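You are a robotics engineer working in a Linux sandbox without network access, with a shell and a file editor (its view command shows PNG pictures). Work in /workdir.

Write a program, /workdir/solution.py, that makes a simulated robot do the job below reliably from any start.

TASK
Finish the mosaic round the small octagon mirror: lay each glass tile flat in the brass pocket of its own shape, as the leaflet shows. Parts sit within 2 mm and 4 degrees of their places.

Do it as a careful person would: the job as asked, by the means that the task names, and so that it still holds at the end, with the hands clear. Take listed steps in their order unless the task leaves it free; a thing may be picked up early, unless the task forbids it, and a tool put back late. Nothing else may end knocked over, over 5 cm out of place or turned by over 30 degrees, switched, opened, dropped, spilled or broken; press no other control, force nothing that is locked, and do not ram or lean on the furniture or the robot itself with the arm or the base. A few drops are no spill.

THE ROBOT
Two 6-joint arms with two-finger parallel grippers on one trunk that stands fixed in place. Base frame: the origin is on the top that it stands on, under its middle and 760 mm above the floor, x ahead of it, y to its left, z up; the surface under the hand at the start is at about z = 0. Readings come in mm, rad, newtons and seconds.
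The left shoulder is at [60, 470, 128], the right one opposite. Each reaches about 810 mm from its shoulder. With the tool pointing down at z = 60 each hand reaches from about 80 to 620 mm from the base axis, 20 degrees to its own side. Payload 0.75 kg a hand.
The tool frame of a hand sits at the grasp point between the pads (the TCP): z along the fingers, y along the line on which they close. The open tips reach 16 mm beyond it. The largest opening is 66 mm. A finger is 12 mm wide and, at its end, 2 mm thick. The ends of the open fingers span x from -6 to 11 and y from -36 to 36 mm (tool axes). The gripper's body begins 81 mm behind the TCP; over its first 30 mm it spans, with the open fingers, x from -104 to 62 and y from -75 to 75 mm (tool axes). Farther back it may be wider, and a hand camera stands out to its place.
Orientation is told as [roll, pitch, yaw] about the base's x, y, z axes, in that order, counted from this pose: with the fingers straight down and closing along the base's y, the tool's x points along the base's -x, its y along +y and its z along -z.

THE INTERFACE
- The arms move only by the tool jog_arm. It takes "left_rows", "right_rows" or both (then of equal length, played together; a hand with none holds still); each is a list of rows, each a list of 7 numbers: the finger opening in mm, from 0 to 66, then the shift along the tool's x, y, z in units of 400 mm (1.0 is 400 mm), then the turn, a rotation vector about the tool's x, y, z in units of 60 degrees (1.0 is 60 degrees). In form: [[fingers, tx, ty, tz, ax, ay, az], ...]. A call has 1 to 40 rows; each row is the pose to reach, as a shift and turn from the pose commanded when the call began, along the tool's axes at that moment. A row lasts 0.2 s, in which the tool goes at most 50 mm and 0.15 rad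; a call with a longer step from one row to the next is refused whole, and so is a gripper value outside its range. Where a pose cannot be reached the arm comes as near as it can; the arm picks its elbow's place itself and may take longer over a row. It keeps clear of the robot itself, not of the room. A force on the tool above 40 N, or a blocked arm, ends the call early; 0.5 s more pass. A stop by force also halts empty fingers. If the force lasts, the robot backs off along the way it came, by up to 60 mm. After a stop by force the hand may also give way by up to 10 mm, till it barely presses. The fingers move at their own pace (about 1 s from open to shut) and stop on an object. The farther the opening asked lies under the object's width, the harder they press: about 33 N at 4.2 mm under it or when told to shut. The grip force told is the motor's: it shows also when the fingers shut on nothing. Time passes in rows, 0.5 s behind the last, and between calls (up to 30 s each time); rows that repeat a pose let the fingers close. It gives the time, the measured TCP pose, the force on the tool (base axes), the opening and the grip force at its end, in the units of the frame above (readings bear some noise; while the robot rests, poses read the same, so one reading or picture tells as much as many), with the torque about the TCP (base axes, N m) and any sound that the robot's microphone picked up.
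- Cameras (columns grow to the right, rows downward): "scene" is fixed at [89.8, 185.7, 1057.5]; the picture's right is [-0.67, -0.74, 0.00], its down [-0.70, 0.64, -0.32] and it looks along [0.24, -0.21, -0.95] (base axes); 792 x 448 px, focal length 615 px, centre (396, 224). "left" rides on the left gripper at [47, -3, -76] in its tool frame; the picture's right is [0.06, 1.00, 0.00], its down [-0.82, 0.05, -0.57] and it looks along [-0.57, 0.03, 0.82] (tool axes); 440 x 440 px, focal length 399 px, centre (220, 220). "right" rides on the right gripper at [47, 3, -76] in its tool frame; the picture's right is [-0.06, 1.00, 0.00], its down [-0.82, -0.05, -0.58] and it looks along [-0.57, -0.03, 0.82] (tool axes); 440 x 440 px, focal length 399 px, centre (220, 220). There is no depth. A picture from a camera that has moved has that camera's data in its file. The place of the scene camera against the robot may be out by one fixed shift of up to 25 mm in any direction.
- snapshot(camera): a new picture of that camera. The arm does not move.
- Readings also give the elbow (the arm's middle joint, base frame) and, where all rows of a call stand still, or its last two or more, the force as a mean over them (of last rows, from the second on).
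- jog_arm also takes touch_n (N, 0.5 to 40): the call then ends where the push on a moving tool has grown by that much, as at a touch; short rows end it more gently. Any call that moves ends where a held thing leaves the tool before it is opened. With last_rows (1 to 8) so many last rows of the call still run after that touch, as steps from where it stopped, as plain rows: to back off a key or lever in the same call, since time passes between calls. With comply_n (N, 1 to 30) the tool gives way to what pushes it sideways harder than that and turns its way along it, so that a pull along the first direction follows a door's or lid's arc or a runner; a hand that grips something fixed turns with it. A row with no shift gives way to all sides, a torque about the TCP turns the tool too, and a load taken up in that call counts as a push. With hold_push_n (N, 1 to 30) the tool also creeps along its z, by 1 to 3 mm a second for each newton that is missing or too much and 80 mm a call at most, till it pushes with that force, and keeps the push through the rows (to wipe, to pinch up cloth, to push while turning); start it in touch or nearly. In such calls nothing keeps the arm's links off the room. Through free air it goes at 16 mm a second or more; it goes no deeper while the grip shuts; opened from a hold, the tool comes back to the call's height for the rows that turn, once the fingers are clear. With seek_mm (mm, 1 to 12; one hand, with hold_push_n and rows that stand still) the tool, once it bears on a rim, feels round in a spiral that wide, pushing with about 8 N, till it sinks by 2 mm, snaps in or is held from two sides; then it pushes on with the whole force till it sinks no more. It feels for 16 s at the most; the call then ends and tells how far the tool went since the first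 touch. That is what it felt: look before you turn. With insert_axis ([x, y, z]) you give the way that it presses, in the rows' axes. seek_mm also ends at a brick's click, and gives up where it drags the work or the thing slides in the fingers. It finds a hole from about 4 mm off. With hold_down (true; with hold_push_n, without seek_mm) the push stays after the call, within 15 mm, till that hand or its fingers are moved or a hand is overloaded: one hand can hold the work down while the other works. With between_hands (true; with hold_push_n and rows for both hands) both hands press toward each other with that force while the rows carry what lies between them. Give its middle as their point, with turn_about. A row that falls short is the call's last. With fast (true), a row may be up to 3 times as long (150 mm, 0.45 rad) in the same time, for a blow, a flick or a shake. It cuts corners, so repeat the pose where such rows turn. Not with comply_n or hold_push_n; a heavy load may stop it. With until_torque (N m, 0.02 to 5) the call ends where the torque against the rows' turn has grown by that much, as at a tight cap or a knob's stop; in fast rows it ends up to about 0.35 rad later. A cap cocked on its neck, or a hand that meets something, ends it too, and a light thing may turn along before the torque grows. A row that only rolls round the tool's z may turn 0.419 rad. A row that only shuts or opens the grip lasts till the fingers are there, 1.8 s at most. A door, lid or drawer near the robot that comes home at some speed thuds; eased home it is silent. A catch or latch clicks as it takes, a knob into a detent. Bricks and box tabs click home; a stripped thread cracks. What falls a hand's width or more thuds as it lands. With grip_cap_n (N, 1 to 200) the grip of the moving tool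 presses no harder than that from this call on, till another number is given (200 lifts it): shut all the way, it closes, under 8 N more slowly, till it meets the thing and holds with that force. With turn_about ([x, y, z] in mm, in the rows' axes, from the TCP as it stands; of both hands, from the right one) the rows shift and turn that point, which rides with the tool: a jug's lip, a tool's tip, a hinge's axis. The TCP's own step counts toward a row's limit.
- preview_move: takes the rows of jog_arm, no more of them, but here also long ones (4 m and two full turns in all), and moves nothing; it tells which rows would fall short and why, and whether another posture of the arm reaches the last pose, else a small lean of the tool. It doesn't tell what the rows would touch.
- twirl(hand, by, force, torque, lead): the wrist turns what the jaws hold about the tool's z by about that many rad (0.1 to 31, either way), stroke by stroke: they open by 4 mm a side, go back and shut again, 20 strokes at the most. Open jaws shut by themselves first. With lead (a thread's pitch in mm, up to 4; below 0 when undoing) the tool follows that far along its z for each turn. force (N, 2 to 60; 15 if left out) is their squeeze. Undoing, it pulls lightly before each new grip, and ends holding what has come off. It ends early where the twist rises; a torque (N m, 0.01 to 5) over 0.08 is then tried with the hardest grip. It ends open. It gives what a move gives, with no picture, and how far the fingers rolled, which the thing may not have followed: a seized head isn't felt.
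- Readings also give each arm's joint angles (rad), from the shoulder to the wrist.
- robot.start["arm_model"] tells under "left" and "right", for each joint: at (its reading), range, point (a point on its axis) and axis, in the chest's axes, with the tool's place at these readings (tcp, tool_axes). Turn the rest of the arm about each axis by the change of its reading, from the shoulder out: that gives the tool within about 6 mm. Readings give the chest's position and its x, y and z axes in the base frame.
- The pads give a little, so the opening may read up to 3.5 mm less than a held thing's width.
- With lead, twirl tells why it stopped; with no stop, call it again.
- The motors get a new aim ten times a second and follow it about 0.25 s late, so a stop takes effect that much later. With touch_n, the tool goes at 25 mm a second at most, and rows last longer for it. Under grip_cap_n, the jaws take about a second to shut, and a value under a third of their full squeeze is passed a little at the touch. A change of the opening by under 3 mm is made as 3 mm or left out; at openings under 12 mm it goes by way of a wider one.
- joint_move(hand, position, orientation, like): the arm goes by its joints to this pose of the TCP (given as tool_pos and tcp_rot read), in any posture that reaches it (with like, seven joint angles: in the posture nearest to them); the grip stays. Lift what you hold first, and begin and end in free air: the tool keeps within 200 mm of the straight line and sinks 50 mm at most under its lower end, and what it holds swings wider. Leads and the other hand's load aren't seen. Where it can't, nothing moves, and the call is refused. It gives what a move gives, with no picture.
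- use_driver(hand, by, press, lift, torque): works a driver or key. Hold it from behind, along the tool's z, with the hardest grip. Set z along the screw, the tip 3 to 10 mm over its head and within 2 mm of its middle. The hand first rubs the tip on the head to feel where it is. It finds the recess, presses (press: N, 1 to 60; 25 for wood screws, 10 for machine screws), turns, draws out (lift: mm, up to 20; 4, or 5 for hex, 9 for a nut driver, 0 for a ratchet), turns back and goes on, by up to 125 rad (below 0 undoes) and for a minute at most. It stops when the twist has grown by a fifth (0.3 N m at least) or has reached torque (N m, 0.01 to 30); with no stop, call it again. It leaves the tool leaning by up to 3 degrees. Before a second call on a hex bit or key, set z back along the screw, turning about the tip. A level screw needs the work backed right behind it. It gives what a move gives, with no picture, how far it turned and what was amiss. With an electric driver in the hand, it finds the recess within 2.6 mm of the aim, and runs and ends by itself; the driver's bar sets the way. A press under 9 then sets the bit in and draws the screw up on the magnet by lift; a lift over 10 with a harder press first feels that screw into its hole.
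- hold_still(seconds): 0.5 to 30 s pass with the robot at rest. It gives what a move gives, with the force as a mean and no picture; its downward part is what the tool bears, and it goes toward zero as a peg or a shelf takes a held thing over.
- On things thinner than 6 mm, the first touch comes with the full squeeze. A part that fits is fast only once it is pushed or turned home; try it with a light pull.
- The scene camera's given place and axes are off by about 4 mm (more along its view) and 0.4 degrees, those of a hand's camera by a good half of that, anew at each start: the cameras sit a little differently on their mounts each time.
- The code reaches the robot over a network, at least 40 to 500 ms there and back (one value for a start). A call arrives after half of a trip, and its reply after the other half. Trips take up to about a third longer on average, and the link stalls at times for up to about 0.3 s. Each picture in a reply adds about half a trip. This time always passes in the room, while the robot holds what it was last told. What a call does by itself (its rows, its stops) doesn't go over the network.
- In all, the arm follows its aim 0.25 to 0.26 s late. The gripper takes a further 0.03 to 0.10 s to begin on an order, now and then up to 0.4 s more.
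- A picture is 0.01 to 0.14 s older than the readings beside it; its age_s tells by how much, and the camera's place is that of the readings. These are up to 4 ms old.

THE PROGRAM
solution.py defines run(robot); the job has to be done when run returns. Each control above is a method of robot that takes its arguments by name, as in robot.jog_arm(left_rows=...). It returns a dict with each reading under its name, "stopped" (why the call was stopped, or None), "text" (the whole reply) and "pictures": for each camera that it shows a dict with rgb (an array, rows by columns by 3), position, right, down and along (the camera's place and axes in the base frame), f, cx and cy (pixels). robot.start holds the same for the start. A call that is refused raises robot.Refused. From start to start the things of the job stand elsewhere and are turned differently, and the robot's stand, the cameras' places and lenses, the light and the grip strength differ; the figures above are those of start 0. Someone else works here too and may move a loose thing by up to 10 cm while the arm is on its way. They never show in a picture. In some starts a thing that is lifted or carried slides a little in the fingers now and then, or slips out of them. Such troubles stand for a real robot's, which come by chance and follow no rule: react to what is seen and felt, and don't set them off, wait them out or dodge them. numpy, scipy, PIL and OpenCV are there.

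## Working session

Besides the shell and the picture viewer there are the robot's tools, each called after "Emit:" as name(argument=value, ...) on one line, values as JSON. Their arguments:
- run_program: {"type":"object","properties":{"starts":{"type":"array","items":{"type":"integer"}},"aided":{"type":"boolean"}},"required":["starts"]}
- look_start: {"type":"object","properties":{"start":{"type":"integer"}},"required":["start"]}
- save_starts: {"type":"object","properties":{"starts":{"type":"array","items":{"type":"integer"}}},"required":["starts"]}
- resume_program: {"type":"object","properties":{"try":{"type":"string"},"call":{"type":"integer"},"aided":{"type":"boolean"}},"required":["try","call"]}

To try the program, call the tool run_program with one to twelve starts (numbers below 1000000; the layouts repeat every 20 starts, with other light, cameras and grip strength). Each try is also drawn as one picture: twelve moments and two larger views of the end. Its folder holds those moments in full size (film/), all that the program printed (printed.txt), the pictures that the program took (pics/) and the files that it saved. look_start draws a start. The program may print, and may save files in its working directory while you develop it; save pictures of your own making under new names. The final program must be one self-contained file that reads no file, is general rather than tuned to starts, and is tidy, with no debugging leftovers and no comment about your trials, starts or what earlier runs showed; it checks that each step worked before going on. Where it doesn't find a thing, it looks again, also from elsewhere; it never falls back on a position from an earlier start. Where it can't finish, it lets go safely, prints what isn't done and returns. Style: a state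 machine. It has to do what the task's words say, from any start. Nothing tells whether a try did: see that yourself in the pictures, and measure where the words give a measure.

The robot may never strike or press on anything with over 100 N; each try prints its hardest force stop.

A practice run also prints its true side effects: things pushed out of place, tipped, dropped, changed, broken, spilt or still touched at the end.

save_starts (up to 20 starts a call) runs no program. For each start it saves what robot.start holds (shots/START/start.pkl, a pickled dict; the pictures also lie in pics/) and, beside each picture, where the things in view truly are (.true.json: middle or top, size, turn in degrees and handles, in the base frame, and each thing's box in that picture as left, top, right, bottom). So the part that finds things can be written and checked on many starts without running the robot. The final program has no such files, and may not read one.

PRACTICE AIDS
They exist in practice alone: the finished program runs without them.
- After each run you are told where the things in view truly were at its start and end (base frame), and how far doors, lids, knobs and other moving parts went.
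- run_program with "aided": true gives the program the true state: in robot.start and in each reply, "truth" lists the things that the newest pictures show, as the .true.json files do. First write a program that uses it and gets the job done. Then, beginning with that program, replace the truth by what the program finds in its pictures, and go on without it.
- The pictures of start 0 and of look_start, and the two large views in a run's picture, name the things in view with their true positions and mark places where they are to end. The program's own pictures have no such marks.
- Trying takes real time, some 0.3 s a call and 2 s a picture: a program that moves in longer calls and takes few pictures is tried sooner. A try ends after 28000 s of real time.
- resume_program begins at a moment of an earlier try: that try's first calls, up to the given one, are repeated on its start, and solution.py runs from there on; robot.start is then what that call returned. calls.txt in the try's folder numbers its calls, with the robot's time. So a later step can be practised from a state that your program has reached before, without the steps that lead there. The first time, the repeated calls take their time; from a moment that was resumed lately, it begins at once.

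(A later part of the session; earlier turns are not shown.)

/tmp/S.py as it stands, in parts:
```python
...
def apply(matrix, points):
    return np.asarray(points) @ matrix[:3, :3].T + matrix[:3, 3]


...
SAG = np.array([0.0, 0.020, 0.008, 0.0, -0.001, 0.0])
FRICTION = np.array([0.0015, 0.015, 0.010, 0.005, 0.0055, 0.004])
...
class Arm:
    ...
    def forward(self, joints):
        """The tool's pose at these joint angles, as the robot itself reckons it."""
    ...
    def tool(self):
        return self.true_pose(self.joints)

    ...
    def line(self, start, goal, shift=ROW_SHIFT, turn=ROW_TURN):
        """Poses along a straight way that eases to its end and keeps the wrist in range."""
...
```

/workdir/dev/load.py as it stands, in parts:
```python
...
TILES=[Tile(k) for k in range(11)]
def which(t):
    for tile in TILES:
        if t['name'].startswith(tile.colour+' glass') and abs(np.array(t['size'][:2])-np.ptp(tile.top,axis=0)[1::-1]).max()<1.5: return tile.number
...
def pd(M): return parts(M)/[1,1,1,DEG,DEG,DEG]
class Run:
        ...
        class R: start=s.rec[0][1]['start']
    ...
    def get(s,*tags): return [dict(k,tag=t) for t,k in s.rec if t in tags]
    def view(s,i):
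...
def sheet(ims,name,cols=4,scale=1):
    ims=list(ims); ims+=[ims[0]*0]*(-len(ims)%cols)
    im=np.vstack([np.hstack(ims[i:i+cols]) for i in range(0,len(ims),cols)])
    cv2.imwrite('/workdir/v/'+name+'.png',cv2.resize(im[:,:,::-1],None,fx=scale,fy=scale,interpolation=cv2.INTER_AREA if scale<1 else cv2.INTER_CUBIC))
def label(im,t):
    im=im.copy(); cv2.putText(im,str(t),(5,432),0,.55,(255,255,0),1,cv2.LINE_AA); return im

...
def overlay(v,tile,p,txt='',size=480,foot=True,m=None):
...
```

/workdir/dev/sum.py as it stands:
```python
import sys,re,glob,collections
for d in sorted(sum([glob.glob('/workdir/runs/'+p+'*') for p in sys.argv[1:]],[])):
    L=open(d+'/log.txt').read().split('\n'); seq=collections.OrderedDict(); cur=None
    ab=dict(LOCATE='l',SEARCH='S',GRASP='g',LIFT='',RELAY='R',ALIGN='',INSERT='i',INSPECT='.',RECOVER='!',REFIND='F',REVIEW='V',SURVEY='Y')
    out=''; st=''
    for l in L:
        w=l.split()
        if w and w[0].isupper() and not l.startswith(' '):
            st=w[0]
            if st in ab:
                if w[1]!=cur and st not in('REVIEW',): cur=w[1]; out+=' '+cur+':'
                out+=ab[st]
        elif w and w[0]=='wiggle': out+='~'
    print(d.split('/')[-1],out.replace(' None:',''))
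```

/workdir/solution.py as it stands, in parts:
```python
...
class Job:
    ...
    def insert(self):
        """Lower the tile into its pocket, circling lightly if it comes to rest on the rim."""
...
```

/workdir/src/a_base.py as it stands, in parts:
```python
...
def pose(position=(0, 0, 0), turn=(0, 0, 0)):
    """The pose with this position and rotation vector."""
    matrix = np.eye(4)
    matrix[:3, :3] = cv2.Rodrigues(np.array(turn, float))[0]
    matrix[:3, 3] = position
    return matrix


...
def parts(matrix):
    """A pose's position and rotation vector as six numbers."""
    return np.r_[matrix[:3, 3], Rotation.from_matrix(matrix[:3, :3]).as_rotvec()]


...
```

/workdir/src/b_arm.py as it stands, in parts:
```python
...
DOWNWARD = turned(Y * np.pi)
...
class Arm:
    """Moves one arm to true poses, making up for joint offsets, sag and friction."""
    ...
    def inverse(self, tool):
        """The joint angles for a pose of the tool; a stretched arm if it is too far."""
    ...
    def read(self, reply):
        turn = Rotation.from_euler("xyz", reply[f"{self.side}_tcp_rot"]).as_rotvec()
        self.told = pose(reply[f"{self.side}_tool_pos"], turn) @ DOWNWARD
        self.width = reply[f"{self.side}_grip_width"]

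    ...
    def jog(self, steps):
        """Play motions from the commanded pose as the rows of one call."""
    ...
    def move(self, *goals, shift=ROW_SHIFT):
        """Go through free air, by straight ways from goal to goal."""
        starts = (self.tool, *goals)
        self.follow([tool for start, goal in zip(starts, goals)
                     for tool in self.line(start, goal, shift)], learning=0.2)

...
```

Emit:
run_program(starts=[41,45,46,52], aided=true)

```text
start 41: the program ran to its end; ended at 1192 s after 753 calls; force stops 0; side effects: none; picture: runs/007_start41/film.png
truly, at the start (base frame, mm): small octagon mirror middle [338.0, 0.0, 18.0], turned -90.0 degrees; blue glass tile middle [420.0, -223.0, 16.0], turned 23.0 degrees; yellow glass tile middle [367.0, 294.0, 16.0], turned 75.0 degrees; teal glass tile middle [331.0, -378.0, 16.0], turned 162.0 degrees; purple glass tile middle [487.0, 207.0, 16.0], turned -175.0 degrees; blue glass tile middle [317.0, 201.0, 16.0], turned 120.0 degrees; yellow glass tile middle [525.0, -266.0, 14.0], turned -165.0 degrees; purple glass tile middle [422.0, 188.0, 16.0], turned 3.0 degrees; teal glass tile middle [484.0, -102.0, 16.0], turned -150.0 degrees; green glass tile middle [169.0, 198.0, 13.0], turned -161.0 degrees; mosaic work board middle [350.0, 0.0, 5.0], turned -90.0 degrees; leaflet middle [630.0, 0.0, 133.0], turned -90.0 degrees
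truly, at the end (base frame, mm): small octagon mirror middle [338.0, 1.0, 18.0], turned -90.0 degrees; blue glass tile middle [340.0, -23.0, 34.0], turned 120.0 degrees; yellow glass tile middle [393.0, -60.0, 30.0], turned -90.0 degrees; teal glass tile middle [407.0, -14.0, 30.0], turned -91.0 degrees; purple glass tile middle [403.0, 37.0, 30.0], turned -90.0 degrees; white glass tile middle [378.0, 73.0, 30.0], turned -90.0 degrees; green glass tile middle [327.0, 81.0, 30.0], turned -90.0 degrees; blue glass tile middle [279.0, 71.0, 30.0], turned -90.0 degrees; yellow glass tile middle [255.0, 32.0, 30.0], turned -90.0 degrees; purple glass tile middle [251.0, -4.0, 30.0], turned -91.0 degrees; teal glass tile middle [260.0, -42.0, 30.0], turned -91.0 degrees; green glass tile middle [293.0, -73.0, 30.0], turned -90.0 degrees; laptop middle [422.0, -704.0, 8.0], turned -78.0 degrees; laptop lid middle [568.0, -673.0, 120.0], turned to 110.1 degrees (shut 0.0, open 125.0); mosaic work board middle [350.0, 0.0, 5.0], turned -90.0 degrees; rust skirt middle [434.0, 770.0, 9.0], its own corners (two of the hem, then the upper outer ends) [[221.0, 1014.0, 5.0], [221.0, 527.0, 1.0], [659.0, 595.0, 5.0], [660.0, 944.0, 6.0]], the middle of its top edge [659.0, 780.0, 3.0], 100% lying open
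truly, parts that move: laptop lid turns from 0 (shut) to 125 (open) degrees: 110.1 at the start, 110.1 to 110.1 on the way, 110.1 at the end; iron heat dial turns from 0 (shut) to 270 (open) degrees: 0 at the start, 0 to 0 on the way, 0 at the end; lint roller's sticky roll turns from 0 (shut) to 360 (open) degrees: 0 at the start, 0 to 0 on the way, 0 at the end
Not laid: blue tile 9.
cpu 76

start 45: the program ran to its end; ended at 801 s after 507 calls; force stops 0; side effects: none; picture: runs/007_start45/film.png
truly, at the start (base frame, mm): small octagon mirror middle [338.0, -100.0, 18.0], turned -90.0 degrees; blue glass tile middle [399.0, -270.0, 16.0], turned 91.0 degrees; yellow glass tile middle [342.0, 289.0, 16.0], turned 153.0 degrees; teal glass tile middle [253.0, -408.0, 16.0], turned 130.0 degrees; purple glass tile middle [430.0, 83.0, 16.0], turned -64.0 degrees; white glass tile middle [156.0, -162.0, 11.0], turned -165.0 degrees; green glass tile middle [470.0, 278.0, 16.0], turned -22.0 degrees; blue glass tile middle [317.0, 101.0, 16.0], turned 120.0 degrees; yellow glass tile middle [367.0, -401.0, 16.0], turned 129.0 degrees; purple glass tile middle [486.0, 0.0, 16.0], turned -15.0 degrees; teal glass tile middle [484.0, -202.0, 16.0], turned -150.0 degrees; green glass tile middle [137.0, 39.0, 7.0], turned 4.0 degrees; mosaic work board middle [350.0, -100.0, 5.0], turned -90.0 degrees; leaflet middle [630.0, -100.0, 133.0], turned -90.0 degrees
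truly, at the end (base frame, mm): small octagon mirror middle [338.0, -100.0, 18.0], turned -90.0 degrees; blue glass tile middle [353.0, -176.0, 30.0], turned -90.0 degrees; yellow glass tile middle [393.0, -161.0, 30.0], turned -90.0 degrees; teal glass tile middle [407.0, -114.0, 30.0], turned -91.0 degrees; purple glass tile middle [403.0, -64.0, 30.0], turned -90.0 degrees; white glass tile middle [378.0, -29.0, 30.0], turned -91.0 degrees; green glass tile middle [326.0, -19.0, 30.0], turned -90.0 degrees; blue glass tile middle [279.0, -30.0, 30.0], turned -90.0 degrees; yellow glass tile middle [255.0, -68.0, 30.0], turned -89.0 degrees; purple glass tile middle [250.0, -104.0, 30.0], turned -90.0 degrees; teal glass tile middle [260.0, -144.0, 30.0], turned -90.0 degrees; green glass tile middle [293.0, -174.0, 30.0], turned -91.0 degrees; mosaic work board middle [350.0, -100.0, 5.0], turned -90.0 degrees; rust skirt middle [434.0, 670.0, 9.0], its own corners (two of the hem, then the upper outer ends) [[221.0, 914.0, 5.0], [221.0, 427.0, 1.0], [659.0, 495.0, 5.0], [659.0, 844.0, 6.0]], the middle of its top edge [659.0, 680.0, 3.0], 100% lying open; ironing pad middle [435.0, 670.0, 4.0], turned -90.0 degrees; leaflet middle [630.0, -100.0, 133.0], turned -90.0 degrees
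truly, parts that move: laptop lid turns from 0 (shut) to 125 (open) degrees: 110.1 at the start, 110.1 to 110.1 on the way, 110.1 at the end; lint roller's sticky roll turns from 0 (shut) to 360 (open) degrees: 0 at the start, 0 to 0 on the way, 0 at the end
Stopped in ALIGN: stopped in row 6 (right hand): the held thing left the tool; the commanded pose is now the measured one
All tiles lie in their pockets.
cpu 54

start 46: the program ran to its end; ended at 963 s after 591 calls; force stops 0; side effects: none; picture: runs/007_start46/film.png
truly, at the start (base frame, mm): small octagon mirror middle [327.0, 65.0, 18.0], turned -90.0 degrees; blue glass tile middle [335.0, -118.0, 16.0], turned -53.0 degrees; yellow glass tile middle [476.0, 232.0, 16.0], turned -99.0 degrees; teal glass tile middle [260.0, -302.0, 16.0], turned -159.0 degrees; purple glass tile middle [409.0, 460.0, 16.0], turned -143.0 degrees; white glass tile middle [230.0, -145.0, 16.0], turned -130.0 degrees; green glass tile middle [496.0, 441.0, 16.0], turned 77.0 degrees; blue glass tile middle [344.0, 334.0, 16.0], turned -154.0 degrees; yellow glass tile middle [457.0, -301.0, 16.0], turned -47.0 degrees; purple glass tile middle [464.0, 340.0, 16.0], turned -110.0 degrees; teal glass tile middle [473.0, -38.0, 16.0], turned -150.0 degrees; green glass tile middle [169.0, 260.0, 15.0], turned -147.0 degrees; mosaic work board middle [339.0, 65.0, 5.0], turned -90.0 degrees; leaflet middle [630.0, 50.0, 133.0], turned -90.0 degrees
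truly, at the end (base frame, mm): small octagon mirror middle [328.0, 65.0, 18.0], turned -90.0 degrees; blue glass tile middle [342.0, -10.0, 30.0], turned -91.0 degrees; yellow glass tile middle [382.0, 4.0, 30.0], turned -90.0 degrees; teal glass tile middle [396.0, 50.0, 30.0], turned -91.0 degrees; purple glass tile middle [392.0, 101.0, 30.0], turned -90.0 degrees; white glass tile middle [368.0, 136.0, 30.0], turned -91.0 degrees; green glass tile middle [317.0, 144.0, 30.0], turned -90.0 degrees; blue glass tile middle [268.0, 134.0, 30.0], turned -90.0 degrees; yellow glass tile middle [245.0, 97.0, 30.0], turned -90.0 degrees; purple glass tile middle [239.0, 61.0, 30.0], turned -91.0 degrees; teal glass tile middle [250.0, 21.0, 30.0], turned -90.0 degrees; green glass tile middle [281.0, -10.0, 30.0], turned -90.0 degrees; laptop middle [423.0, -654.0, 8.0], turned -78.0 degrees; mosaic work board middle [339.0, 65.0, 5.0], turned -90.0 degrees; laptop lid middle [568.0, -622.0, 120.0], turned to 110.1 degrees (shut 0.0, open 125.0); dragon t-shirt middle [105.0, -704.0, 41.0], its own corners (two of the hem, then the upper outer ends) [[-31.0, -660.0, 2.0], [105.0, -686.0, 1.0], [19.0, -780.0, 3.0], [35.0, -626.0, 1.0]], the middle of its top edge [244.0, -713.0, 9.0], 13% lying open
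truly, parts that move: laptop lid turns from 0 (shut) to 125 (open) degrees: 110.1 at the start, 110.1 to 110.1 on the way, 110.1 at the end
Stopped in ALIGN: stopped in row 11 (right hand): the held thing left the tool; the commanded pose is now the measured one
All tiles lie in their pockets.
cpu 120

start 52: the program ran to its end; ended at 909 s after 618 calls; force stops 0; side effects: none; picture: runs/007_start52/film.png
truly, at the start (base frame, mm): small octagon mirror middle [338.0, 0.0, 18.0], turned -90.0 degrees; blue glass tile middle [408.0, -197.0, 16.0], turned -20.0 degrees; yellow glass tile middle [342.0, 376.0, 16.0], turned 53.0 degrees; teal glass tile middle [259.0, -389.0, 16.0], turned -41.0 degrees; purple glass tile middle [437.0, 338.0, 16.0], turned 156.0 degrees; white glass tile middle [162.0, -124.0, 13.0], turned -49.0 degrees; green glass tile middle [500.0, 42.0, 16.0], turned -105.0 degrees; blue glass tile middle [317.0, 201.0, 16.0], turned 120.0 degrees; yellow glass tile middle [427.0, -392.0, 16.0], turned 79.0 degrees; purple glass tile middle [361.0, 283.0, 16.0], turned 86.0 degrees; teal glass tile middle [484.0, -102.0, 16.0], turned -150.0 degrees; green glass tile middle [211.0, 226.0, 16.0], turned 51.0 degrees; mosaic work board middle [350.0, 0.0, 5.0], turned -90.0 degrees; leaflet middle [630.0, 0.0, 133.0], turned -90.0 degrees
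truly, at the end (base frame, mm): small octagon mirror middle [338.0, 0.0, 18.0], turned -90.0 degrees; blue glass tile middle [353.0, -75.0, 30.0], turned -90.0 degrees; yellow glass tile middle [393.0, -62.0, 30.0], turned -90.0 degrees; white glass tile middle [378.0, 71.0, 30.0], turned -90.0 degrees; green glass tile middle [327.0, 79.0, 30.0], turned -90.0 degrees; blue glass tile middle [280.0, 70.0, 30.0], turned -90.0 degrees; yellow glass tile middle [255.0, 32.0, 30.0], turned -90.0 degrees; green glass tile middle [292.0, -74.0, 30.0], turned -90.0 degrees; laptop middle [422.0, -704.0, 8.0], turned -78.0 degrees; laptop lid middle [568.0, -673.0, 120.0], turned to 110.1 degrees (shut 0.0, open 125.0); mosaic work board middle [350.0, 0.0, 5.0], turned -90.0 degrees; rust skirt middle [434.0, 770.0, 9.0], its own corners (two of the hem, then the upper outer ends) [[221.0, 1014.0, 5.0], [221.0, 527.0, 1.0], [659.0, 595.0, 5.0], [660.0, 944.0, 6.0]], the middle of its top edge [659.0, 780.0, 3.0], 100% lying open; ironing pad middle [435.0, 770.0, 4.0], turned -90.0 degrees
truly, parts that move: laptop lid turns from 0 (shut) to 125 (open) degrees: 110.1 at the start, 110.1 to 110.1 on the way, 110.1 at the end
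Stopped in LIFT: stopped in row 6 (left hand): the held thing left the tool; the commanded pose is now the measured one
All tiles lie in their pockets.
cpu 58
```

```bash
cd /workdir && python dev/sum.py 007
```

```text
007_start41 Y 10:lgi. 9:lgRlgi~. 8:lgi~. 2:lgi. 1:lgRlgi. 0:lglgi. 5:lgi.lgi.lgi. 4:lg!lg!lgi~~.lg!lgi. 3:lgi. 7:lgi. 6:lgi.V 8:lllSSV 4:l.V
007_start45 Y 10:lgi. 9:lgRlgi. 8:lgi. 2:lgi~. 1:lgi. 0:lglgi~. 5:lgi. 4:lgi~~. 3:lgi. 7:lgi~. 6:lg!lgi.V 4:l.V
007_start46 Y 10:lg!lgi. 9:lgi~~. 8:lgi. 2:lgi~~. 1:lg!lg!lgi~. 0:lgi~. 5:lgi. 4:lgi~~.l. 3:lgi~. 7:lgi. 6:lgi~~.V 9:l.Fl.Fl.Fl.V
007_start52 Y 10:lglgi. 9:lgRlgi. 8:lgi. 2:lg!lgi~. 1:lg!lgi~~. 0:lgi~. 5:lg!lgi~.lgi. 4:lgi~~.lgi~~.llgi~. 3:lgi. 7:lgi~~. 6:lgi.V
```

```bash
cd /workdir/dev && cat > t20.py <<'E'
from load import *
r=Run('007_start41'); last=None
for m in r.meta:
    t=[t for t in m['truth'] if 'glass' in t['name'] and which(t)==8]
    if t and (last is None or norm(np.subtract(t[0]['centre'],last))>3): last=t[0]['centre']; print(m['index'],last,t[0]['yaw'],t[0]['tilt'])
E
python t20.py; cd ../runs; grep -E '^[A-Z]+ [0-9]+ ' 007_start41/log.txt | awk '$1=="GRASP"{printf "%s@%s ",$2,$7}'; echo; grep -E 'find 8|pocket (5|4) ' 007_start41/log.txt | cut -c1-130; grep -B3 -A0 RECOVER 007_start{41,46,52}/log.txt -h | grep -v '^--' | cut -c1-110 | grep -E 'plan|RECOVER|there' | head -24; grep -A60 -m1 REVIEW 007_start46/log.txt | grep -E 'frame|find|pocket 9' | head -6
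```

```text
0 [420.0, -223.0, 16.0] 23.0 0
65 [420.0, -223.0, 57.0] 24.0 0
66 [351.0, -75.0, 54.0] -90.0 1
67 [354.0, -75.0, 38.0] -90.0 0
68 [354.0, -75.0, 33.0] -91.0 1
151 [339.0, -23.0, 34.0] 120.0 180
10@38 9@48 9@53 8@64 2@75 1@85 1@90 0@100 0@103 5@113 5@123 5@133 4@143 4@146 4@149 4@160 4@163 3@173 7@183 6@193 
  find 8 0.98 [ 425.1 -224.6   22.     0.5   -0.8  113.7] ([420.0, -223.0, 16.0], 23.0, 0)
  find 8 0.96 [ 424.6 -225.    22.    -0.8    0.3  113.5] ([420.0, -223.0, 16.0], 23.0, 0)
  pocket 5 0.79 [-0.1  0.3  1.4 -2.8  2.2  0. ] [0.3 3.1] ([250.0, -4.0, 30.0], -90.0, 0)
  pocket 5 0.75 [ 0.1  0.3  1.  -2.5  2.   0.5] [0.3 2.5] ([250.0, -4.0, 30.0], -90.0, 0)
  pocket 5 0.75 [-0.3  0.3  0.2  2.7  0.6  0.2] [0.4 1.3] ([250.0, -4.0, 30.0], -90.0, 0)
  pocket 4 0.27 [ 1.7 -0.8 -2.3  1.7 -2.7  1.4] [ 1.9 -0.7] ([258.0, 39.0, 34.0], -88.0, 0)
  pocket 4 0.91 [-0.3 -0.3  0.7  0.3  0.4  0.1] [0.4 0.9] ([255.0, 32.0, 30.0], -90.0, 0)
  pocket 5 0.95 [ 0.8 -0.3  0.7  1.1 -0.6 -0.6] [0.9 1.1] ([251.0, -4.0, 30.0], -91.0, 0)
  pocket 4 0.95 [-0.4 -0.4  0.8  0.4 -0.4  0.2] [0.5 1. ] ([255.0, 32.0, 30.0], -90.0, 0)
  find 8 0.62 [338.1 -23.7  41.2   2.1   0.2  95.5] ([340.0, -23.0, 34.0], 120.0, 180)
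  find 8 0.73 [339.3 -23.1  40.6   6.9   1.4  95.6] ([340.0, -23.0, 34.0], 120.0, 180)
  find 8 0.5 [332.3 -20.2  43.3 -53.3  -7.1  82.8] ([340.0, -23.0, 34.0], 120.0, 180)
  find 8 0.78 [337.5 -23.1  42.6  -2.5  -0.9  94.5] ([340.0, -23.0, 34.0], 120.0, 180)
  find 8 0.63 [338.5 -22.3  40.2   0.1   0.3  95.1] ([340.0, -23.0, 34.0], 120.0, 180)
  find 8 0.7 [338.8 -22.8  42.5   0.9   6.5  95.2] ([340.0, -23.0, 34.0], 120.0, 180)
  find 8 0.54 [338.4 -22.5  41.1  -0.2   0.6  95. ] ([340.0, -23.0, 34.0], 120.0, 180)
  find 8 0.59 [338.4 -22.8  39.4  -0.9  -4.3  95.7] ([340.0, -23.0, 34.0], 120.0, 180)
  pocket 5 0.94 [ 0.7 -0.2  0.9  0.4 -0.2 -0.6] [0.8 1. ] ([251.0, -4.0, 30.0], -91.0, 0)
  pocket 4 0.79 [-0.3 -0.5  0.9  0.8 -1.8 -0.4] [0.5 1.8] ([255.0, 32.0, 30.0], -90.0, 0)
  pocket 4 0.74 [-0.1 -0.5  0.4  0.5  1.4  0.6] [0.5 1.1] ([255.0, 32.0, 30.0], -90.0, 0)
  pocket 5 0.97 [ 0.9 -0.2  0.5  0.7 -0.3 -0.7] [0.9 0.8] ([251.0, -4.0, 30.0], -91.0, 0)
  pocket 4 0.95 [-0.4 -0.3  0.6  0.2  0.   0.2] [0.5 0.7] ([255.0, 32.0, 30.0], -90.0, 0)
  plan 7.72 right [ 512.4 -267.4   38.9    6.2   -2.2   11.6] pitch 30.0 58.0
  there 0.84 [ 0.1  0.1 -0.2 -0.   0.1  0.2]
RECOVER 4 right t 662.1 v 144
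  plan 6.5 right [ 525.  -246.    31.9   -2.7   -6.9  -10.3] pitch 20.0 58.0
  there 0.77 [-0.   0.1 -0.3  0.  -0.4  0.1]
RECOVER 4 right t 684.4 v 147
  plan 1.85 right [253.8  24.1  50.   -0.5  -0.5  91.5] pitch 0.0 58.0
  there 0.94 [ 0.3 -0.  -0.1 -0.1  0.1  0. ]
RECOVER 4 right t 767.9 v 161
RECOVER 10 right t 160.5 v 40
  plan 5.04 left [ 220.1 -144.9   32.6  -14.8  -16.8  -84.5] pitch 20.0 58.0
  there 0.77 [ 0.8 -0.2 -0.7  0.1  0.5  0.2]
RECOVER 1 left t 384.0 v 85
  plan 5.09 left [ 220.1 -145.2   33.   -15.2  -16.3  -84.3] pitch 20.0 58.0
  there 0.86 [ 0.9 -0.2 -1.2  0.3  0.   0.5]
RECOVER 1 left t 416.0 v 88
  plan 2.5 left [499.   39.6  31.3 -27.8   4.6 162.6] pitch 20.0 58.0
  there 0.94 [ 0.4  0.7 -0.8  0.  -0.   0.3]
RECOVER 2 left t 319.0 v 77
  plan 8.56 left [ 167.9 -128.8   29.4   -6.8   -8.8   -3.9] pitch 0.0 58.0
  there 0.94 [-0.3 -0.6 -0.8  0.2 -0.2  0.1]
RECOVER 1 left t 388.7 v 91
  there 0.94 [-0.3 -0.5 -0.5  0.3 -0.1  0.1]
RECOVER 5 left t 518.4 v 116
  frame [0.2 0.5 0. ] 180 180
  pocket 9 0.96 [-0.5  1.1  1.8  1.4  0.4  0.6] [1.2 2.4] ([382.0, 4.0, 30.0], -90.0, 0)
  find 9 0.94 [373.1   7.9  36.6   0.9  -1.6   0.8] ([382.0, 4.0, 30.0], -90.0, 0)
  frame [0.1 0.1 0. ] 29 29
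  frame [ 1.4 -1.4  2.9] 154 207
  frame [-0.2 -1.8  2.9] 156 206
```

```bash
cd /workdir/dev && cat > t20.py <<'E'
from load import *
r=Run('007_start41')
for i in range(68,152):
    t=[t for t in r.meta[i]['truth'] if 'glass' in t['name'] and which(t)==8]
    if t: print(i,int(t[0]['centre'][2]),end='; ')
ims=[label(r.view(i).rgb,i) for i in (140,143,146,151,152,201,202,203)]
sheet(ims,'a',4,.8)
E
python t20.py; cd ../runs; echo; awk '/v 141$/,/v 153$/' 007_start41/log.txt | cut -c1-140 | tail -14; grep -i -E 'thud|sound|hear' 007_start41/log.txt 007_start41/calls.txt | head -5
```

```text
68 33; 69 30; 70 30; 71 30; 72 30; 73 30; 74 30; 75 30; 76 30; 77 30; 78 30; 79 30; 80 30; 81 30; 82 30; 83 30; 84 30; 85 30; 86 30; 87 30; 88 30; 89 30; 90 30; 91 30; 92 30; 93 30; 94 30; 95 30; 96 30; 97 30; 98 30; 99 30; 100 30; 101 30; 102 30; 103 30; 104 30; 105 30; 106 30; 107 30; 108 30; 109 30; 110 30; 111 30; 112 30; 113 30; 114 30; 115 30; 116 30; 117 30; 118 30; 119 30; 120 30; 121 30; 122 30; 123 30; 124 30; 125 30; 126 30; 127 30; 128 30; 129 30; 130 30; 131 30; 132 30; 133 30; 134 30; 135 30; 136 30; 137 30; 138 30; 139 30; 140 30; 141 30; 142 30; 143 30; 144 30; 145 30; 146 30; 147 30; 148 30; 149 30; 150 30; 151 34; 
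RECOVER 4 right t 684.4 v 147
CHOOSE 4 right t 688.7 v 147
LOCATE 4 right t 688.7 v 147
  find 4 0.92 [ 546.5 -236.4   13.    -1.1    1.8 -102.3] ([546.0, -239.0, 7.0], 168.0, 0)
GRASP 4 right t 695.2 v 149
  plan 12.7 right [ 524.7 -228.1   22.2  -25.3   12.6  164.3] pitch 20.0 58.0
  there 0.65 [ 0.  -0.3 -0.6  0.   0.1 -0. ]
LIFT 4 right t 709.4 v 150
  hand 0.77 [ 1.3 -1.1 -0.4  0.7 -9.1 -3. ] w 42.2 F [1.6, -0.1, -6.3] off [ 295.1 -270.1   26.7  -14.7    5.1 -101.9]
ALIGN 4 right t 711.4 v 151
  hand 0.58 [ 0.7  0.9 -3.6  0.1 15.9 -0.9] w 41.9 F [-3.2, -4.8, 0.6] off [ 0.5 -4.  31.6 15.8 -1.4  0.9]
  frame [ 0.3  0.1 -0. ] 57 57
  hand 0.52 [-0.2 -0.1  0.2 -0.  -0.8 -0.1] w 41.9 F [-4.3, -10.4, 2.6] off [ 0.1 -1.  11.6 -0.8 -0.1 -0.1]
INSERT 4 right t 725.0 v 153
```

View /workdir/v/a.png

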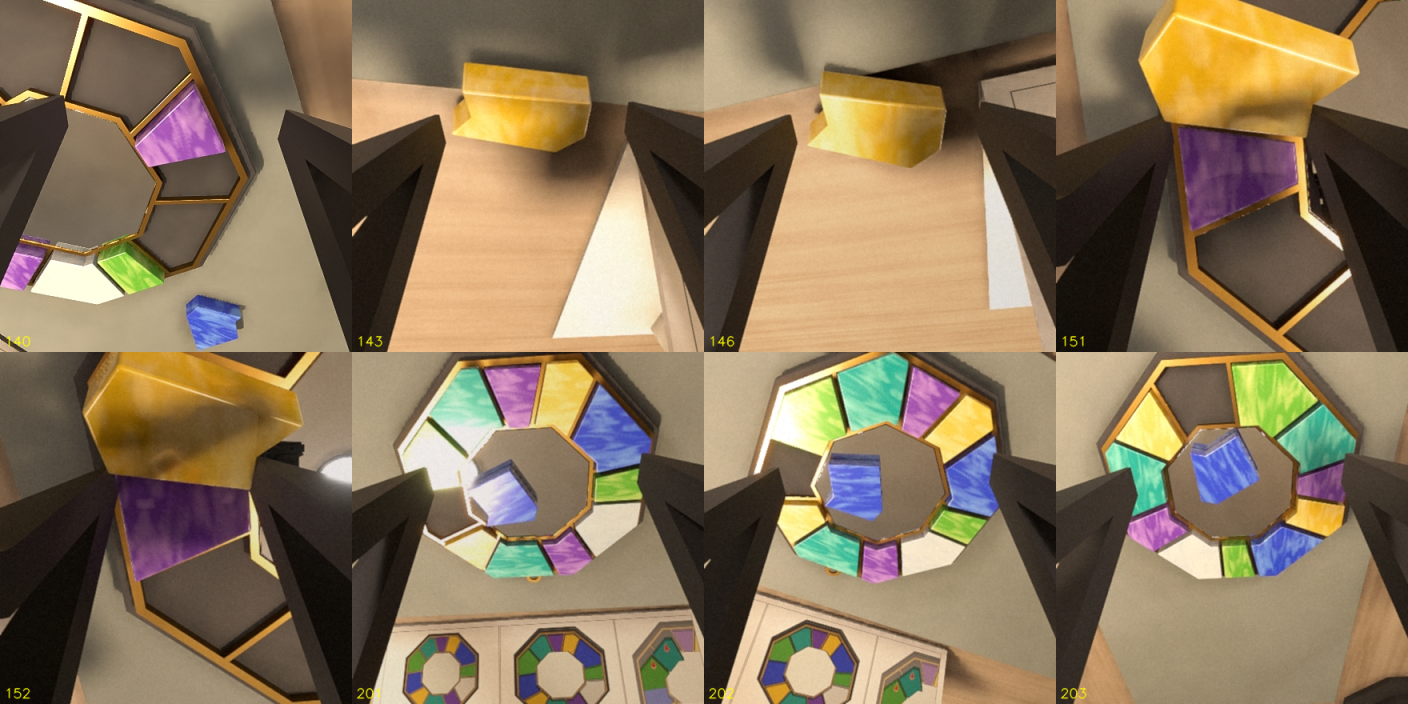

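```bash
cd /workdir/dev && cat > t21.py <<'E'
from load import *
r=Run('007_start41'); a=r.arms['right']; v0,v1=r.view(150),r.view(151); h=[e for e in r.get('hand') if e['index']==150][0]['pose']
print('lowest',np.array([apply(t@h,TILES[4].corners)[:,2].min() for t in a.line(v0.tool,v1.tool)]).round()[::3])
D=[]
for n in (41,45,46,52):
    r=Run('007_start%d'%n)
    D+=[dict(e,n=n) for e in r.get('follow') if e['known'] and e['caller']!='insert' and e['goal'][2,3]>50]
pickle.dump(D,open('D.pkl','wb'))
np.set_printoptions(precision=1)
for j in range(6):
    print('joint',j)
    for n in (41,46,52):
      for side in ('left','right'):
        E=[e for e in D if e['n']==n and e['side']==side and abs(e['qg'][j]-e['before'][j])>.004 and e['caller']=='move']
        q=np.array([e['q'] for e in E]); y=np.array([e['q'][j]-e['aim'][j] for e in E])*1000; s=np.array([np.sign(e['qg'][j]-e['before'][j]) for e in E]); sp=np.array([e['qg'][j]-e['before'][j] for e in E])
        g1,g2,g3=np.sin(q[:,1]+.2),np.sin(q[:,1]+q[:,2])-.9,np.sin(q[:,1]+q[:,2]+q[:,4])
        A=np.c_[s*0+1,s,g1,g2,g3,s*g1,s*g2,sp*10] if j in(1,2,4) else np.c_[s*0+1,s,np.sin(q[:,3]),sp*10]
        w=np.ones(len(y))
        for it in range(5):
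            c=np.linalg.lstsq(A*w[:,None],y*w,rcond=None)[0]; e=y-A@c; w=1/np.sqrt(1+(e/2)**2)
        if j in (1,2) or n==46: print('  ',n,side[0],len(E),c,'res',np.percentile(abs(e),[50,80,95]))
E
python t21.py; grep -E 'jog_arm' ../runs/007_start41/calls.txt | sed -n 1,2p | cut -c1-300
```

```text
lowest [44. 44. 39. 34. 31. 25. 21. 19. 21. 24. 30. 35. 42. 46.]
joint 0
   46 l 70 [-1.9 -1.5  6.2  2.2] res [ 2.   4.9 10. ]
   46 r 41 [ 0.6 -1.8 -1.3  4.3] res [1.1 3.  6.4]
joint 1
   41 l 81 [ 11.3  -6.3  13.   12.9  14.  -11.7   3.4  -5.6] res [1.9 3.8 6.9]
   41 r 104 [ 9.8 -7.1 15.2  9.4  5.4 -8.8 -8.  -6.1] res [2.3 5.4 8.4]
   46 l 83 [  8.3  -7.4  12.9 -28.9 -16.1 -11.7  -2.2  -5.9] res [2.5 6.4 9.7]
   46 r 39 [ 10.5  -8.1  15.   -9.8  -1.3 -14.5   1.7  -4.3] res [2.2 4.8 8.6]
   52 l 62 [ 11.7  -8.5  11.8 -14.3   7.4  -9.8   6.1   1. ] res [1.7 4.5 7.2]
   52 r 75 [  7.6  -8.2  18.6  15.6  -9.   -8.8 -13.6   4.8] res [1.6 4.1 8.4]
joint 2
   41 l 100 [  7.   -5.4   1.9  -8.2  -8.7  -2.2  19.9 -14.9] res [ 2.8  6.9 13.4]
   41 r 126 [ 9.  -6.9  0.8 -7.7 -7.8  1.1 -4.3 -4.9] res [ 3.6  7.2 15.7]
   46 l 100 [  8.   -4.8  15.3  19.    4.5  -1.9   6.  -13.3] res [ 5.1 10.3 16.4]
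   46 r 55 [  7.9  -8.4   4.6 -17.1  -0.5  -0.3  21.1  -7.9] res [ 3.2 10.8 13.4]
   52 l 75 [  7.3  -1.4   8.7 -22.9 -12.5  -1.4 -68.1   1.8] res [ 3.4  6.9 12.7]
   52 r 89 [ 10.3  -7.   -4.7 -13.   13.6   2.8 -34.1   2.2] res [ 3.3  7.7 15.8]
joint 3
   46 l 33 [  4.   -0.9 -20.7   1.3] res [2.6 4.3 7.1]
   46 r 17 [ 0.4 -3.4 -4.2 13. ] res [0.5 0.8 4.5]
joint 4
   46 l 91 [  4.7  -5.3 -14.4  -5.7  11.4   3.1  11.5  -7.2] res [ 2.9  6.1 11. ]
   46 r 44 [ 1.9 -1.4 -2.1 12.7 -6.4 -4.8 21.9 -1.4] res [ 2.3  6.4 10.2]
joint 5
   46 l 109 [-5.4 -1.   1.9 -5.9] res [ 2.9  6.3 11.6]
   46 r 52 [-0.7 -4.4  0.4  4.4] res [2.7 5.  7.1]
2 4.1 s jog_arm
4 8.1 s jog_arm
```

```bash
cd /workdir/dev && cat > t22.py <<'E'
from load import *
D=pickle.load(open('D.pkl','rb')); r=Run('007_start41'); np.set_printoptions(precision=1)
for n,side in ((41,'right'),(46,'left'),(52,'left')):
    a=r.arms[side]; E=[e for e in D if e['n']==n and e['side']==side and e['caller']=='move' and (abs(e['qg']-e['before'])[:3]>.002).all()]
    T=[];W=[]
    for e in E:
        s=np.sign(e['qg']-e['before']); q=e['q']; g=np.sin(q[1]+.2)
        sag=SAG.copy(); fr=FRICTION.copy(); sag[1]=.010+.014*g; fr[1]=.0075+.011*g; fr[2]=.008
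        true=a.forward(q-sag+fr*s); mine=a.forward(e['aim'])
        T.append(pd(inv(mine)@true)); W.append(np.r_[(true-mine)[:3,3],pd(true@inv(mine))[3:]])
    T=np.array(T);W=np.array(W)
    print(n,side,len(T),'tool sd',T.std(0),'diff',np.diff(T,axis=0).std(0),'world diff',np.diff(W,axis=0).std(0))
    if n==46: print(T[::6,[0,1,2,3,4,5]].T)
E
python t22.py
```

```text
41 right 97 tool sd [1.1 1.  0.8 0.2 0.2 0.2] diff [1.6 1.6 1.  0.3 0.4 0.3] world diff [1.5 1.4 1.  0.3 0.3 0.3]
46 left 72 tool sd [1.7 2.2 1.5 0.3 0.3 0.2] diff [2.4 3.2 1.9 0.4 0.5 0.3] world diff [2.1 1.5 1.9 0.2 0.4 0.3]
[[ 0.6  0.5 -1.3  1.7 -0.1  4.3 -3.2  1.5  3.4  0.9  2.   2.3]
 [-0.7  0.1 -0.8  3.1  1.  -3.  -1.9 -3.4 -1.1 -2.  -2.5 -2.3]
 [ 1.   1.2 -0.8 -0.2 -0.1  0.3 -1.5 -0.5 -0.5 -1.1  5.   1.7]
 [-0.1 -0.1 -0.2 -0.2  0.1  0.5  0.   0.1  0.4  0.5  0.3  0.3]
 [-0.   0.2 -0.3  0.3 -0.   0.1 -0.5 -0.   0.2 -0.4  0.1  0.2]
 [ 0.1 -0.1 -0.3  0.3  0.1 -0.2  0.4  0.3 -0.1  0.3 -0.  -0.1]]
52 left 41 tool sd [1.2 1.1 0.8 0.2 0.3 0.2] diff [1.5 1.5 1.1 0.3 0.4 0.3] world diff [1.4 1.4 1.1 0.3 0.3 0.3]
```

```bash
cd /workdir/dev && cat > t22.py <<'E'
from load import *
np.set_printoptions(precision=1)
f=lambda v:','.join('%.1f'%x for x in v)
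for n in (46,52):
    r=Run('007_start%d'%n); R=[dict(k,tag=t) for t,k in r.rec if t in('follow','hand')]
    for i,e in enumerate(R):
        if e['tag']=='follow' and e['caller']=='insert' and e['n']<12:
            j=i-1
            while R[j]['tag']=='follow': j-=1
            out='%d %2d '%(n,R[j]['k']); j-=1
            while j<len(R) and (j<=i or R[j]['tag']=='hand' or R[j]['caller']=='insert'):
                x=R[j]
                if x['tag']=='follow': out+=dict(move='',settle=' s',insert=' W' if x['n']>12 else ' D')[x['caller']]+f((x['tool']-x['goal'])[:3,3])
                j+=1
            print(out)
E
python t22.py
```

```text
46 10 0.0,-1.8,-4.4 s-0.3,-1.6,-1.9 s-0.8,0.7,0.3 s-0.8,-0.3,-3.0 D-0.6,0.3,1.0
46  9 -0.4,1.9,-1.0 s-1.5,1.3,-1.2 s-1.0,0.9,-1.6 s-1.1,1.3,-0.9 D0.2,1.1,1.5 W-0.3,1.0,1.6 W0.0,0.3,1.4
46  8 -2.2,-1.1,-2.2 s-1.4,-1.0,-1.8 s-0.4,0.7,1.2 s0.1,0.3,0.2 D0.3,0.3,0.8
46  2 -2.0,0.5,0.7 s-0.8,-0.8,2.0 s0.5,-0.6,2.0 s-0.2,-1.5,0.7 D0.1,1.0,3.1 W0.2,-0.4,3.7 W-0.3,0.2,0.0
46  1 -0.1,1.3,-0.0 s-1.0,2.2,-2.4 s-0.1,-0.6,3.6 s-0.8,3.0,-2.0 D-1.0,-0.6,3.5 W0.8,-1.3,0.2
46  0 -4.0,0.4,-2.1 s-0.9,1.3,-3.8 s0.7,1.1,-1.2 s0.0,-0.2,0.5 D0.4,0.5,2.9 W0.2,-0.8,-0.6
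46  5 -2.5,-0.0,0.5 s-3.4,0.0,-1.0 s-0.9,1.4,-0.7 s-0.4,1.1,-0.7 D-1.0,0.4,1.0
46  4 -0.9,-1.0,-1.8 s-0.2,0.5,0.8 s-0.2,0.5,0.9 s-0.2,0.3,0.9 D-0.3,0.5,8.1 W0.5,2.7,8.5 W0.8,3.1,8.2
46  3 -1.2,1.2,-0.7 s-0.0,-0.4,0.1 D-0.9,0.1,3.5 W-0.2,0.3,0.3
46  7 -2.3,1.3,-5.4 s-0.1,1.7,-2.3 s-0.4,1.4,-2.3 s-0.7,1.1,-4.0 D-1.2,0.4,-0.6
46  6 -1.2,-0.7,-2.2 s-0.9,-0.2,1.8 s0.6,-0.1,-0.2 s0.1,-0.8,-2.6 D0.7,0.4,4.8 W0.7,1.5,4.7 W-1.8,-0.1,2.1
52 10 -0.5,0.3,-3.5 s0.5,0.3,-2.7 s0.3,-0.5,-4.2 s-0.4,-0.5,-6.1 D-0.3,-0.4,-1.0
52  9 0.7,0.3,1.6 s0.4,0.2,1.0 s0.4,0.3,1.0 s0.3,0.2,0.9 D0.2,-1.3,0.3
52  8 -0.0,0.2,0.2 s-0.1,0.4,-0.0 D-0.3,0.1,0.9
52  2 -1.1,-0.1,-0.3 s-0.3,-0.3,0.9 s-0.4,0.6,-1.5 s0.5,0.2,0.8 D-0.5,-0.1,2.2 W-0.9,-1.6,0.9
52  1 1.1,-0.9,2.4 s-0.5,-1.4,0.8 s0.2,0.9,-0.8 s0.4,0.2,0.8 D-0.3,0.8,3.6 W0.2,-0.2,2.8 W-0.4,-0.1,1.4
52  0 -0.2,0.2,-3.0 s0.6,0.4,-3.0 s0.6,0.5,-2.9 s-0.3,0.3,-2.9 D-0.3,0.2,3.9 W1.2,-0.6,0.1
52  5 -0.1,1.1,-4.3 s0.4,0.9,-2.9 s0.5,0.5,-2.1 s0.5,0.0,0.0 D-0.0,-0.4,3.0 W-0.6,-1.1,-0.3
52  5 -0.1,0.3,0.7 s-0.7,0.5,0.0 s0.1,-1.3,2.0 s-0.2,0.0,-0.6 D-0.4,-1.0,-0.0
52  4 -0.5,-0.1,-0.6 s0.8,-0.2,0.8 s0.7,-0.0,0.7 s0.4,-0.1,0.8 D-0.9,1.0,3.5 W-0.9,1.5,3.5 W-1.0,2.1,3.7
52  4 -0.1,-0.6,-1.0 s0.0,-0.1,0.5 D-0.0,0.2,5.5 W0.3,1.6,5.9 W0.4,1.9,5.7
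52  4 -1.5,0.3,-0.7 s-0.5,0.5,-0.4 s0.5,-0.4,-1.4 s-0.4,0.3,0.3 D-0.0,-0.1,3.5 W0.3,0.0,0.4
52  3 0.1,0.4,-0.8 s-0.1,0.5,-0.9 s0.1,0.2,-0.8 s-0.0,0.2,-0.3 D-0.1,0.4,-0.0
52  7 -0.6,1.1,-3.4 s0.9,-0.8,-1.3 s0.4,1.6,-3.3 s-0.2,0.3,1.2 D0.2,0.5,3.5 W-0.5,-0.2,3.4 W0.7,-1.1,-0.5
52  6 -0.1,0.1,-0.1 s0.6,0.3,-0.7 s0.4,0.6,1.1 s-0.9,0.0,-0.8 D0.1,-0.3,1.3
```

```bash
cd /workdir && cat > dev/exp.py <<'E'
def run(robot):
    np.set_printoptions(precision=1,suppress=True,linewidth=200)
    a=Arm(robot,'left'); b=Arm(robot,'right'); b.move(pose([300,-380,170])@DOWNWARD)
    def jm(T):
        ang=Rotation.from_matrix((T@DOWNWARD)[:3,:3]).as_euler('xyz')
        r=robot.joint_move(hand='left',position=T[:3,3].tolist(),orientation=ang.tolist(),like=np.insert(a.inverse(T),2,0).tolist()); a.read(r); a.aim=T; return r['time']
    def rep(name,Q): Q=np.array(Q)*1000; print(name,'sd',Q.std(0),'diff',np.diff(Q,axis=0).std(0),'mean',Q.mean(0))
    for p in ([330,110,90],[410,20,90]):
        T=pose(p)@DOWNWARD; a.move(T); jm(T); q=a.inverse(T); print(p,q)
        U=a.forward(q+[.04,-.08,.06,.04,.04,.04]); Q=[]
        for i in range(10): jm(U); t=jm(T); Q.append(a.joints-q)
        rep('jm %.0f'%t,Q); Q=[]
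        def go(G,n):
            s=parts(inv(a.aim)@G); a.jog([pose(*np.split(s*min(i+1,n)/n,2)) for i in range(n+1)])
        for i in range(10): go(U,3); go(T,3); Q.append(a.joints-q)
        rep('jog',Q); Q=[]
        for i in range(10): jm(U); go(T,12); Q.append(a.joints-q)
        rep('jm+slow',Q); Q=[]
        for i in range(8): go(T,1); Q.append(a.joints-q)
        print('still',(np.array(Q)*1000)[[0,3,7]].ravel()); Q=[]
        for i in range(12): G=q-np.array([1,-1,1,1,1,1])*.001*i; go(a.forward(G),1); Q.append(a.joints-G)
        rep('small',Q)
E
cat src/a_base.py src/b_arm.py src/c_view.py dev/exp.py > solution.py
```

```text
(no output)
```

Emit:
run_program(starts=[40], aided=true)

```text
start 40: the program ran to its end; ended at 243 s after 165 calls; force stops 0; side effects: none; picture: runs/008_start40/film.png
truly, at the start (base frame, mm): small octagon mirror middle [338.0, 0.0, 18.0], turned -90.0 degrees; blue glass tile middle [378.0, -189.0, 16.0], turned 16.0 degrees; yellow glass tile middle [434.0, 392.0, 16.0], turned -145.0 degrees; teal glass tile middle [278.0, -269.0, 16.0], turned -20.0 degrees; purple glass tile middle [441.0, 199.0, 16.0], turned -152.0 degrees; white glass tile middle [233.0, -172.0, 16.0], turned -145.0 degrees; green glass tile middle [486.0, 300.0, 16.0], turned 157.0 degrees; blue glass tile middle [339.0, 204.0, 16.0], turned 155.0 degrees; yellow glass tile middle [432.0, -359.0, 16.0], turned -56.0 degrees; purple glass tile middle [486.0, 100.0, 16.0], turned -15.0 degrees; teal glass tile middle [484.0, -102.0, 16.0], turned -150.0 degrees; green glass tile middle [152.0, 14.0, 10.0], turned -132.0 degrees; mosaic work board middle [350.0, 0.0, 5.0], turned -90.0 degrees; leaflet middle [630.0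, 0.0, 133.0], turned -90.0 degrees
truly, at the end (base frame, mm): small octagon mirror middle [338.0, 0.0, 18.0], turned -90.0 degrees; blue glass tile middle [378.0, -189.0, 16.0], turned 16.0 degrees; yellow glass tile middle [434.0, 392.0, 16.0], turned -145.0 degrees; teal glass tile middle [278.0, -269.0, 16.0], turned -20.0 degrees; purple glass tile middle [441.0, 199.0, 16.0], turned -152.0 degrees; white glass tile middle [233.0, -172.0, 16.0], turned -145.0 degrees; green glass tile middle [486.0, 300.0, 16.0], turned 157.0 degrees; blue glass tile middle [339.0, 204.0, 16.0], turned 155.0 degrees; yellow glass tile middle [432.0, -359.0, 16.0], turned -56.0 degrees; purple glass tile middle [486.0, 100.0, 16.0], turned -15.0 degrees; green glass tile middle [152.0, 14.0, 10.0], turned -132.0 degrees; mosaic work board middle [350.0, 0.0, 5.0], turned -90.0 degrees; leaflet middle [630.0, 0.0, 133.0], turned -90.0 degrees; laptop middle [422.0, -704.0, 8.0], turned -78.0 degrees; laptop lid middle [568.0, -673.0, 120.0], turned to 110.1 degrees (shut 0.0, open 125.0); dragon t-shirt middle [104.0, -754.0, 41.0], its own corners (two of the hem, then the upper outer ends) [[-31.0, -710.0, 2.0], [105.0, -736.0, 1.0], [19.0, -830.0, 3.0], [35.0, -676.0, 1.0]], the middle of its top edge [244.0, -763.0, 9.0], 13% lying open
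truly, parts that move: laptop lid turns from 0 (shut) to 125 (open) degrees: 110.1 at the start, 110.1 to 110.1 on the way, 110.1 at the end
[330, 110, 90] [ 0.9  0.4  1.5 -0.   1.2  0.9]
jm 27 sd [0.8 1.8 3.2 1.4 3.1 1.7] diff [1.1 3.1 4.9 1.8 4.8 2.4] mean [-0.2  3.9 17.1  3.5  3.6  2.9]
jog sd [2.2 2.5 4.7 1.9 3.4 3.1] diff [3.1 4.4 8.7 2.9 6.3 4.5] mean [ 2.1  5.7 15.5  2.7  4.7  4.7]
jm+slow sd [2.  1.9 2.5 3.4 2.1 1.9] diff [2.9 2.6 4.  4.1 3.2 2.8] mean [ 2.3  4.4 16.5  1.8  2.5  2.3]
still [ 5.5  5.1 15.5 -0.1  3.1  3.4  4.5  5.6 14.2  1.1  2.2  2.   5.3  6.7 12.5 -0.6  1.7  3.4]
small sd [0.7 1.1 1.4 3.  1.8 0.9] diff [0.9 1.4 1.5 3.3 2.4 1.1] mean [ 3.   6.6 11.   2.7  2.4  0.9]
[410, 20, 90] [ 0.9  0.9  0.6 -0.   1.6  0.9]
jm 146 sd [0.7 3.6 7.6 1.4 5.4 1.4] diff [1.1 4.5 9.5 2.2 7.  2. ] mean [-3.  10.2  9.3  3.2  9.8  3.6]
jog sd [ 0.8  6.1 12.   1.3  7.4  1.9] diff [ 1.5  9.1 17.4  2.1 11.5  2.5] mean [ 1.2  5.6 17.5  2.8  2.3  1.9]
jm+slow sd [1.2 4.2 6.9 3.  2.9 2.3] diff [ 2.1  7.5 11.   3.6  5.2  3.5] mean [ 1.8  6.7 14.6  1.7  1.4  0.9]
still [ 3.2  1.2 25.7  1.  -2.   3.1  2.8  3.6 21.3  1.7 -0.9  4.7  3.   4.8 19.4  0.1 -1.4  4.9]
small sd [1.1 2.5 6.3 2.6 5.3 1.1] diff [1.1 2.4 4.7 2.  3.3 1.1] mean [ 2.   7.7 16.5  2.6 -3.4  4.2]
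```

```bash
cd /workdir/dev && cat > t22.py <<'E'
from load import *
np.set_printoptions(precision=1)
for n,vs in ((41,(143,146,149,160)),(46,(39,84,87)),(52,(76,90,115))):
    r=Run('007_start%d'%n); R=[dict(k,tag=t) for t,k in r.rec if t in('follow','view')]
    for i,e in enumerate(R):
        if e['tag']=='view' and e['index'] in vs:
            out=[]
            for x in R[i+1:]:
                if x['tag']=='view': break
                out.append(x)
            low=[x for x in out if abs(x['goal'][2,3]-min(y['goal'][2,3] for y in out))<.1]
            print(n,e['index'],'elbow %.2f'%low[0]['qg'][2],*[(inv(x['tool'])@x['goal'])[:3,3] for x in low],low[-1]['force'])
ims=[]
r=Run('007_start46'); 
for e in [e for e in r.get('hand') if e['k']==4][:4]: v=r.view(e['index']); ims.append(overlay(v,TILES[4],v.tool@e['pose'],(46,e['index'],round(e['share'],2)),330))
r=Run('007_start52'); 
for e in [e for e in r.get('hand') if e['k']==4][:4]: v=r.view(e['index']); ims.append(overlay(v,TILES[4],v.tool@e['pose'],(52,e['index'],round(e['share'],2)),330))
sheet(ims,'a',4)
E
python t22.py
```

```text
41 143 elbow 1.43 [ 0.2  1.2 -2.4] [ 0.1  1.2 -2.2] [-0.3  0.3 -2.5] [ 0.3 -0.  -1. ] [12.3, 5.2, -2.7]
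41 146 elbow 1.32 [-1.1 -0.1 -1.1] [-0.6 -0.2 -0.8] [4.1, 3.3, -5.4]
41 149 elbow 1.39 [-0.5  4.7  5.5] [1.7 4.  3.2] [1.8 3.8 2.4] [1.8 1.3 0.3] [-2.5, 0.0, 4.9]
41 160 elbow 1.10 [-0.6 -0.6 -3.3] [-0.  -0.2  0.5] [4.7, 11.3, -1.9]
46 39 elbow 1.37 [3.  0.3 5.2] [0.6, -0.1, -6.4]
46 84 elbow 0.82 [-5.   1.7 -3.7] [-4.7  1.3 -3. ] [-3.9  1.3 -2.4] [-4.2  1.1 -2.4] [-3.1, 13.7, -0.5]
46 87 elbow 0.82 [-5.1  0.  -2.9] [-3.4  0.9 -2.7] [-3.9  0.9 -2.7] [-4.2 -0.  -2.7] [-2.3, 11.6, 0.3]
52 76 elbow 0.95 [ 1.6  0.3 -0.6] [ 1.   0.7 -1.2] [ 2.9  1.7 -3.9] [ 3.4  0.2 -3.2] [3.3, -4.0, -2.8]
52 90 elbow 0.68 [-1.3  0.5 -0.5] [-1.8 -1.  -3.6] [-2.2 -2.8 -5.5] [-1.3 -1.7 -2.8] [1.2, -5.7, -4.1]
52 115 elbow 2.01 [-0.6  0.3  0.5] [0.3, -0.8, 4.1]
```

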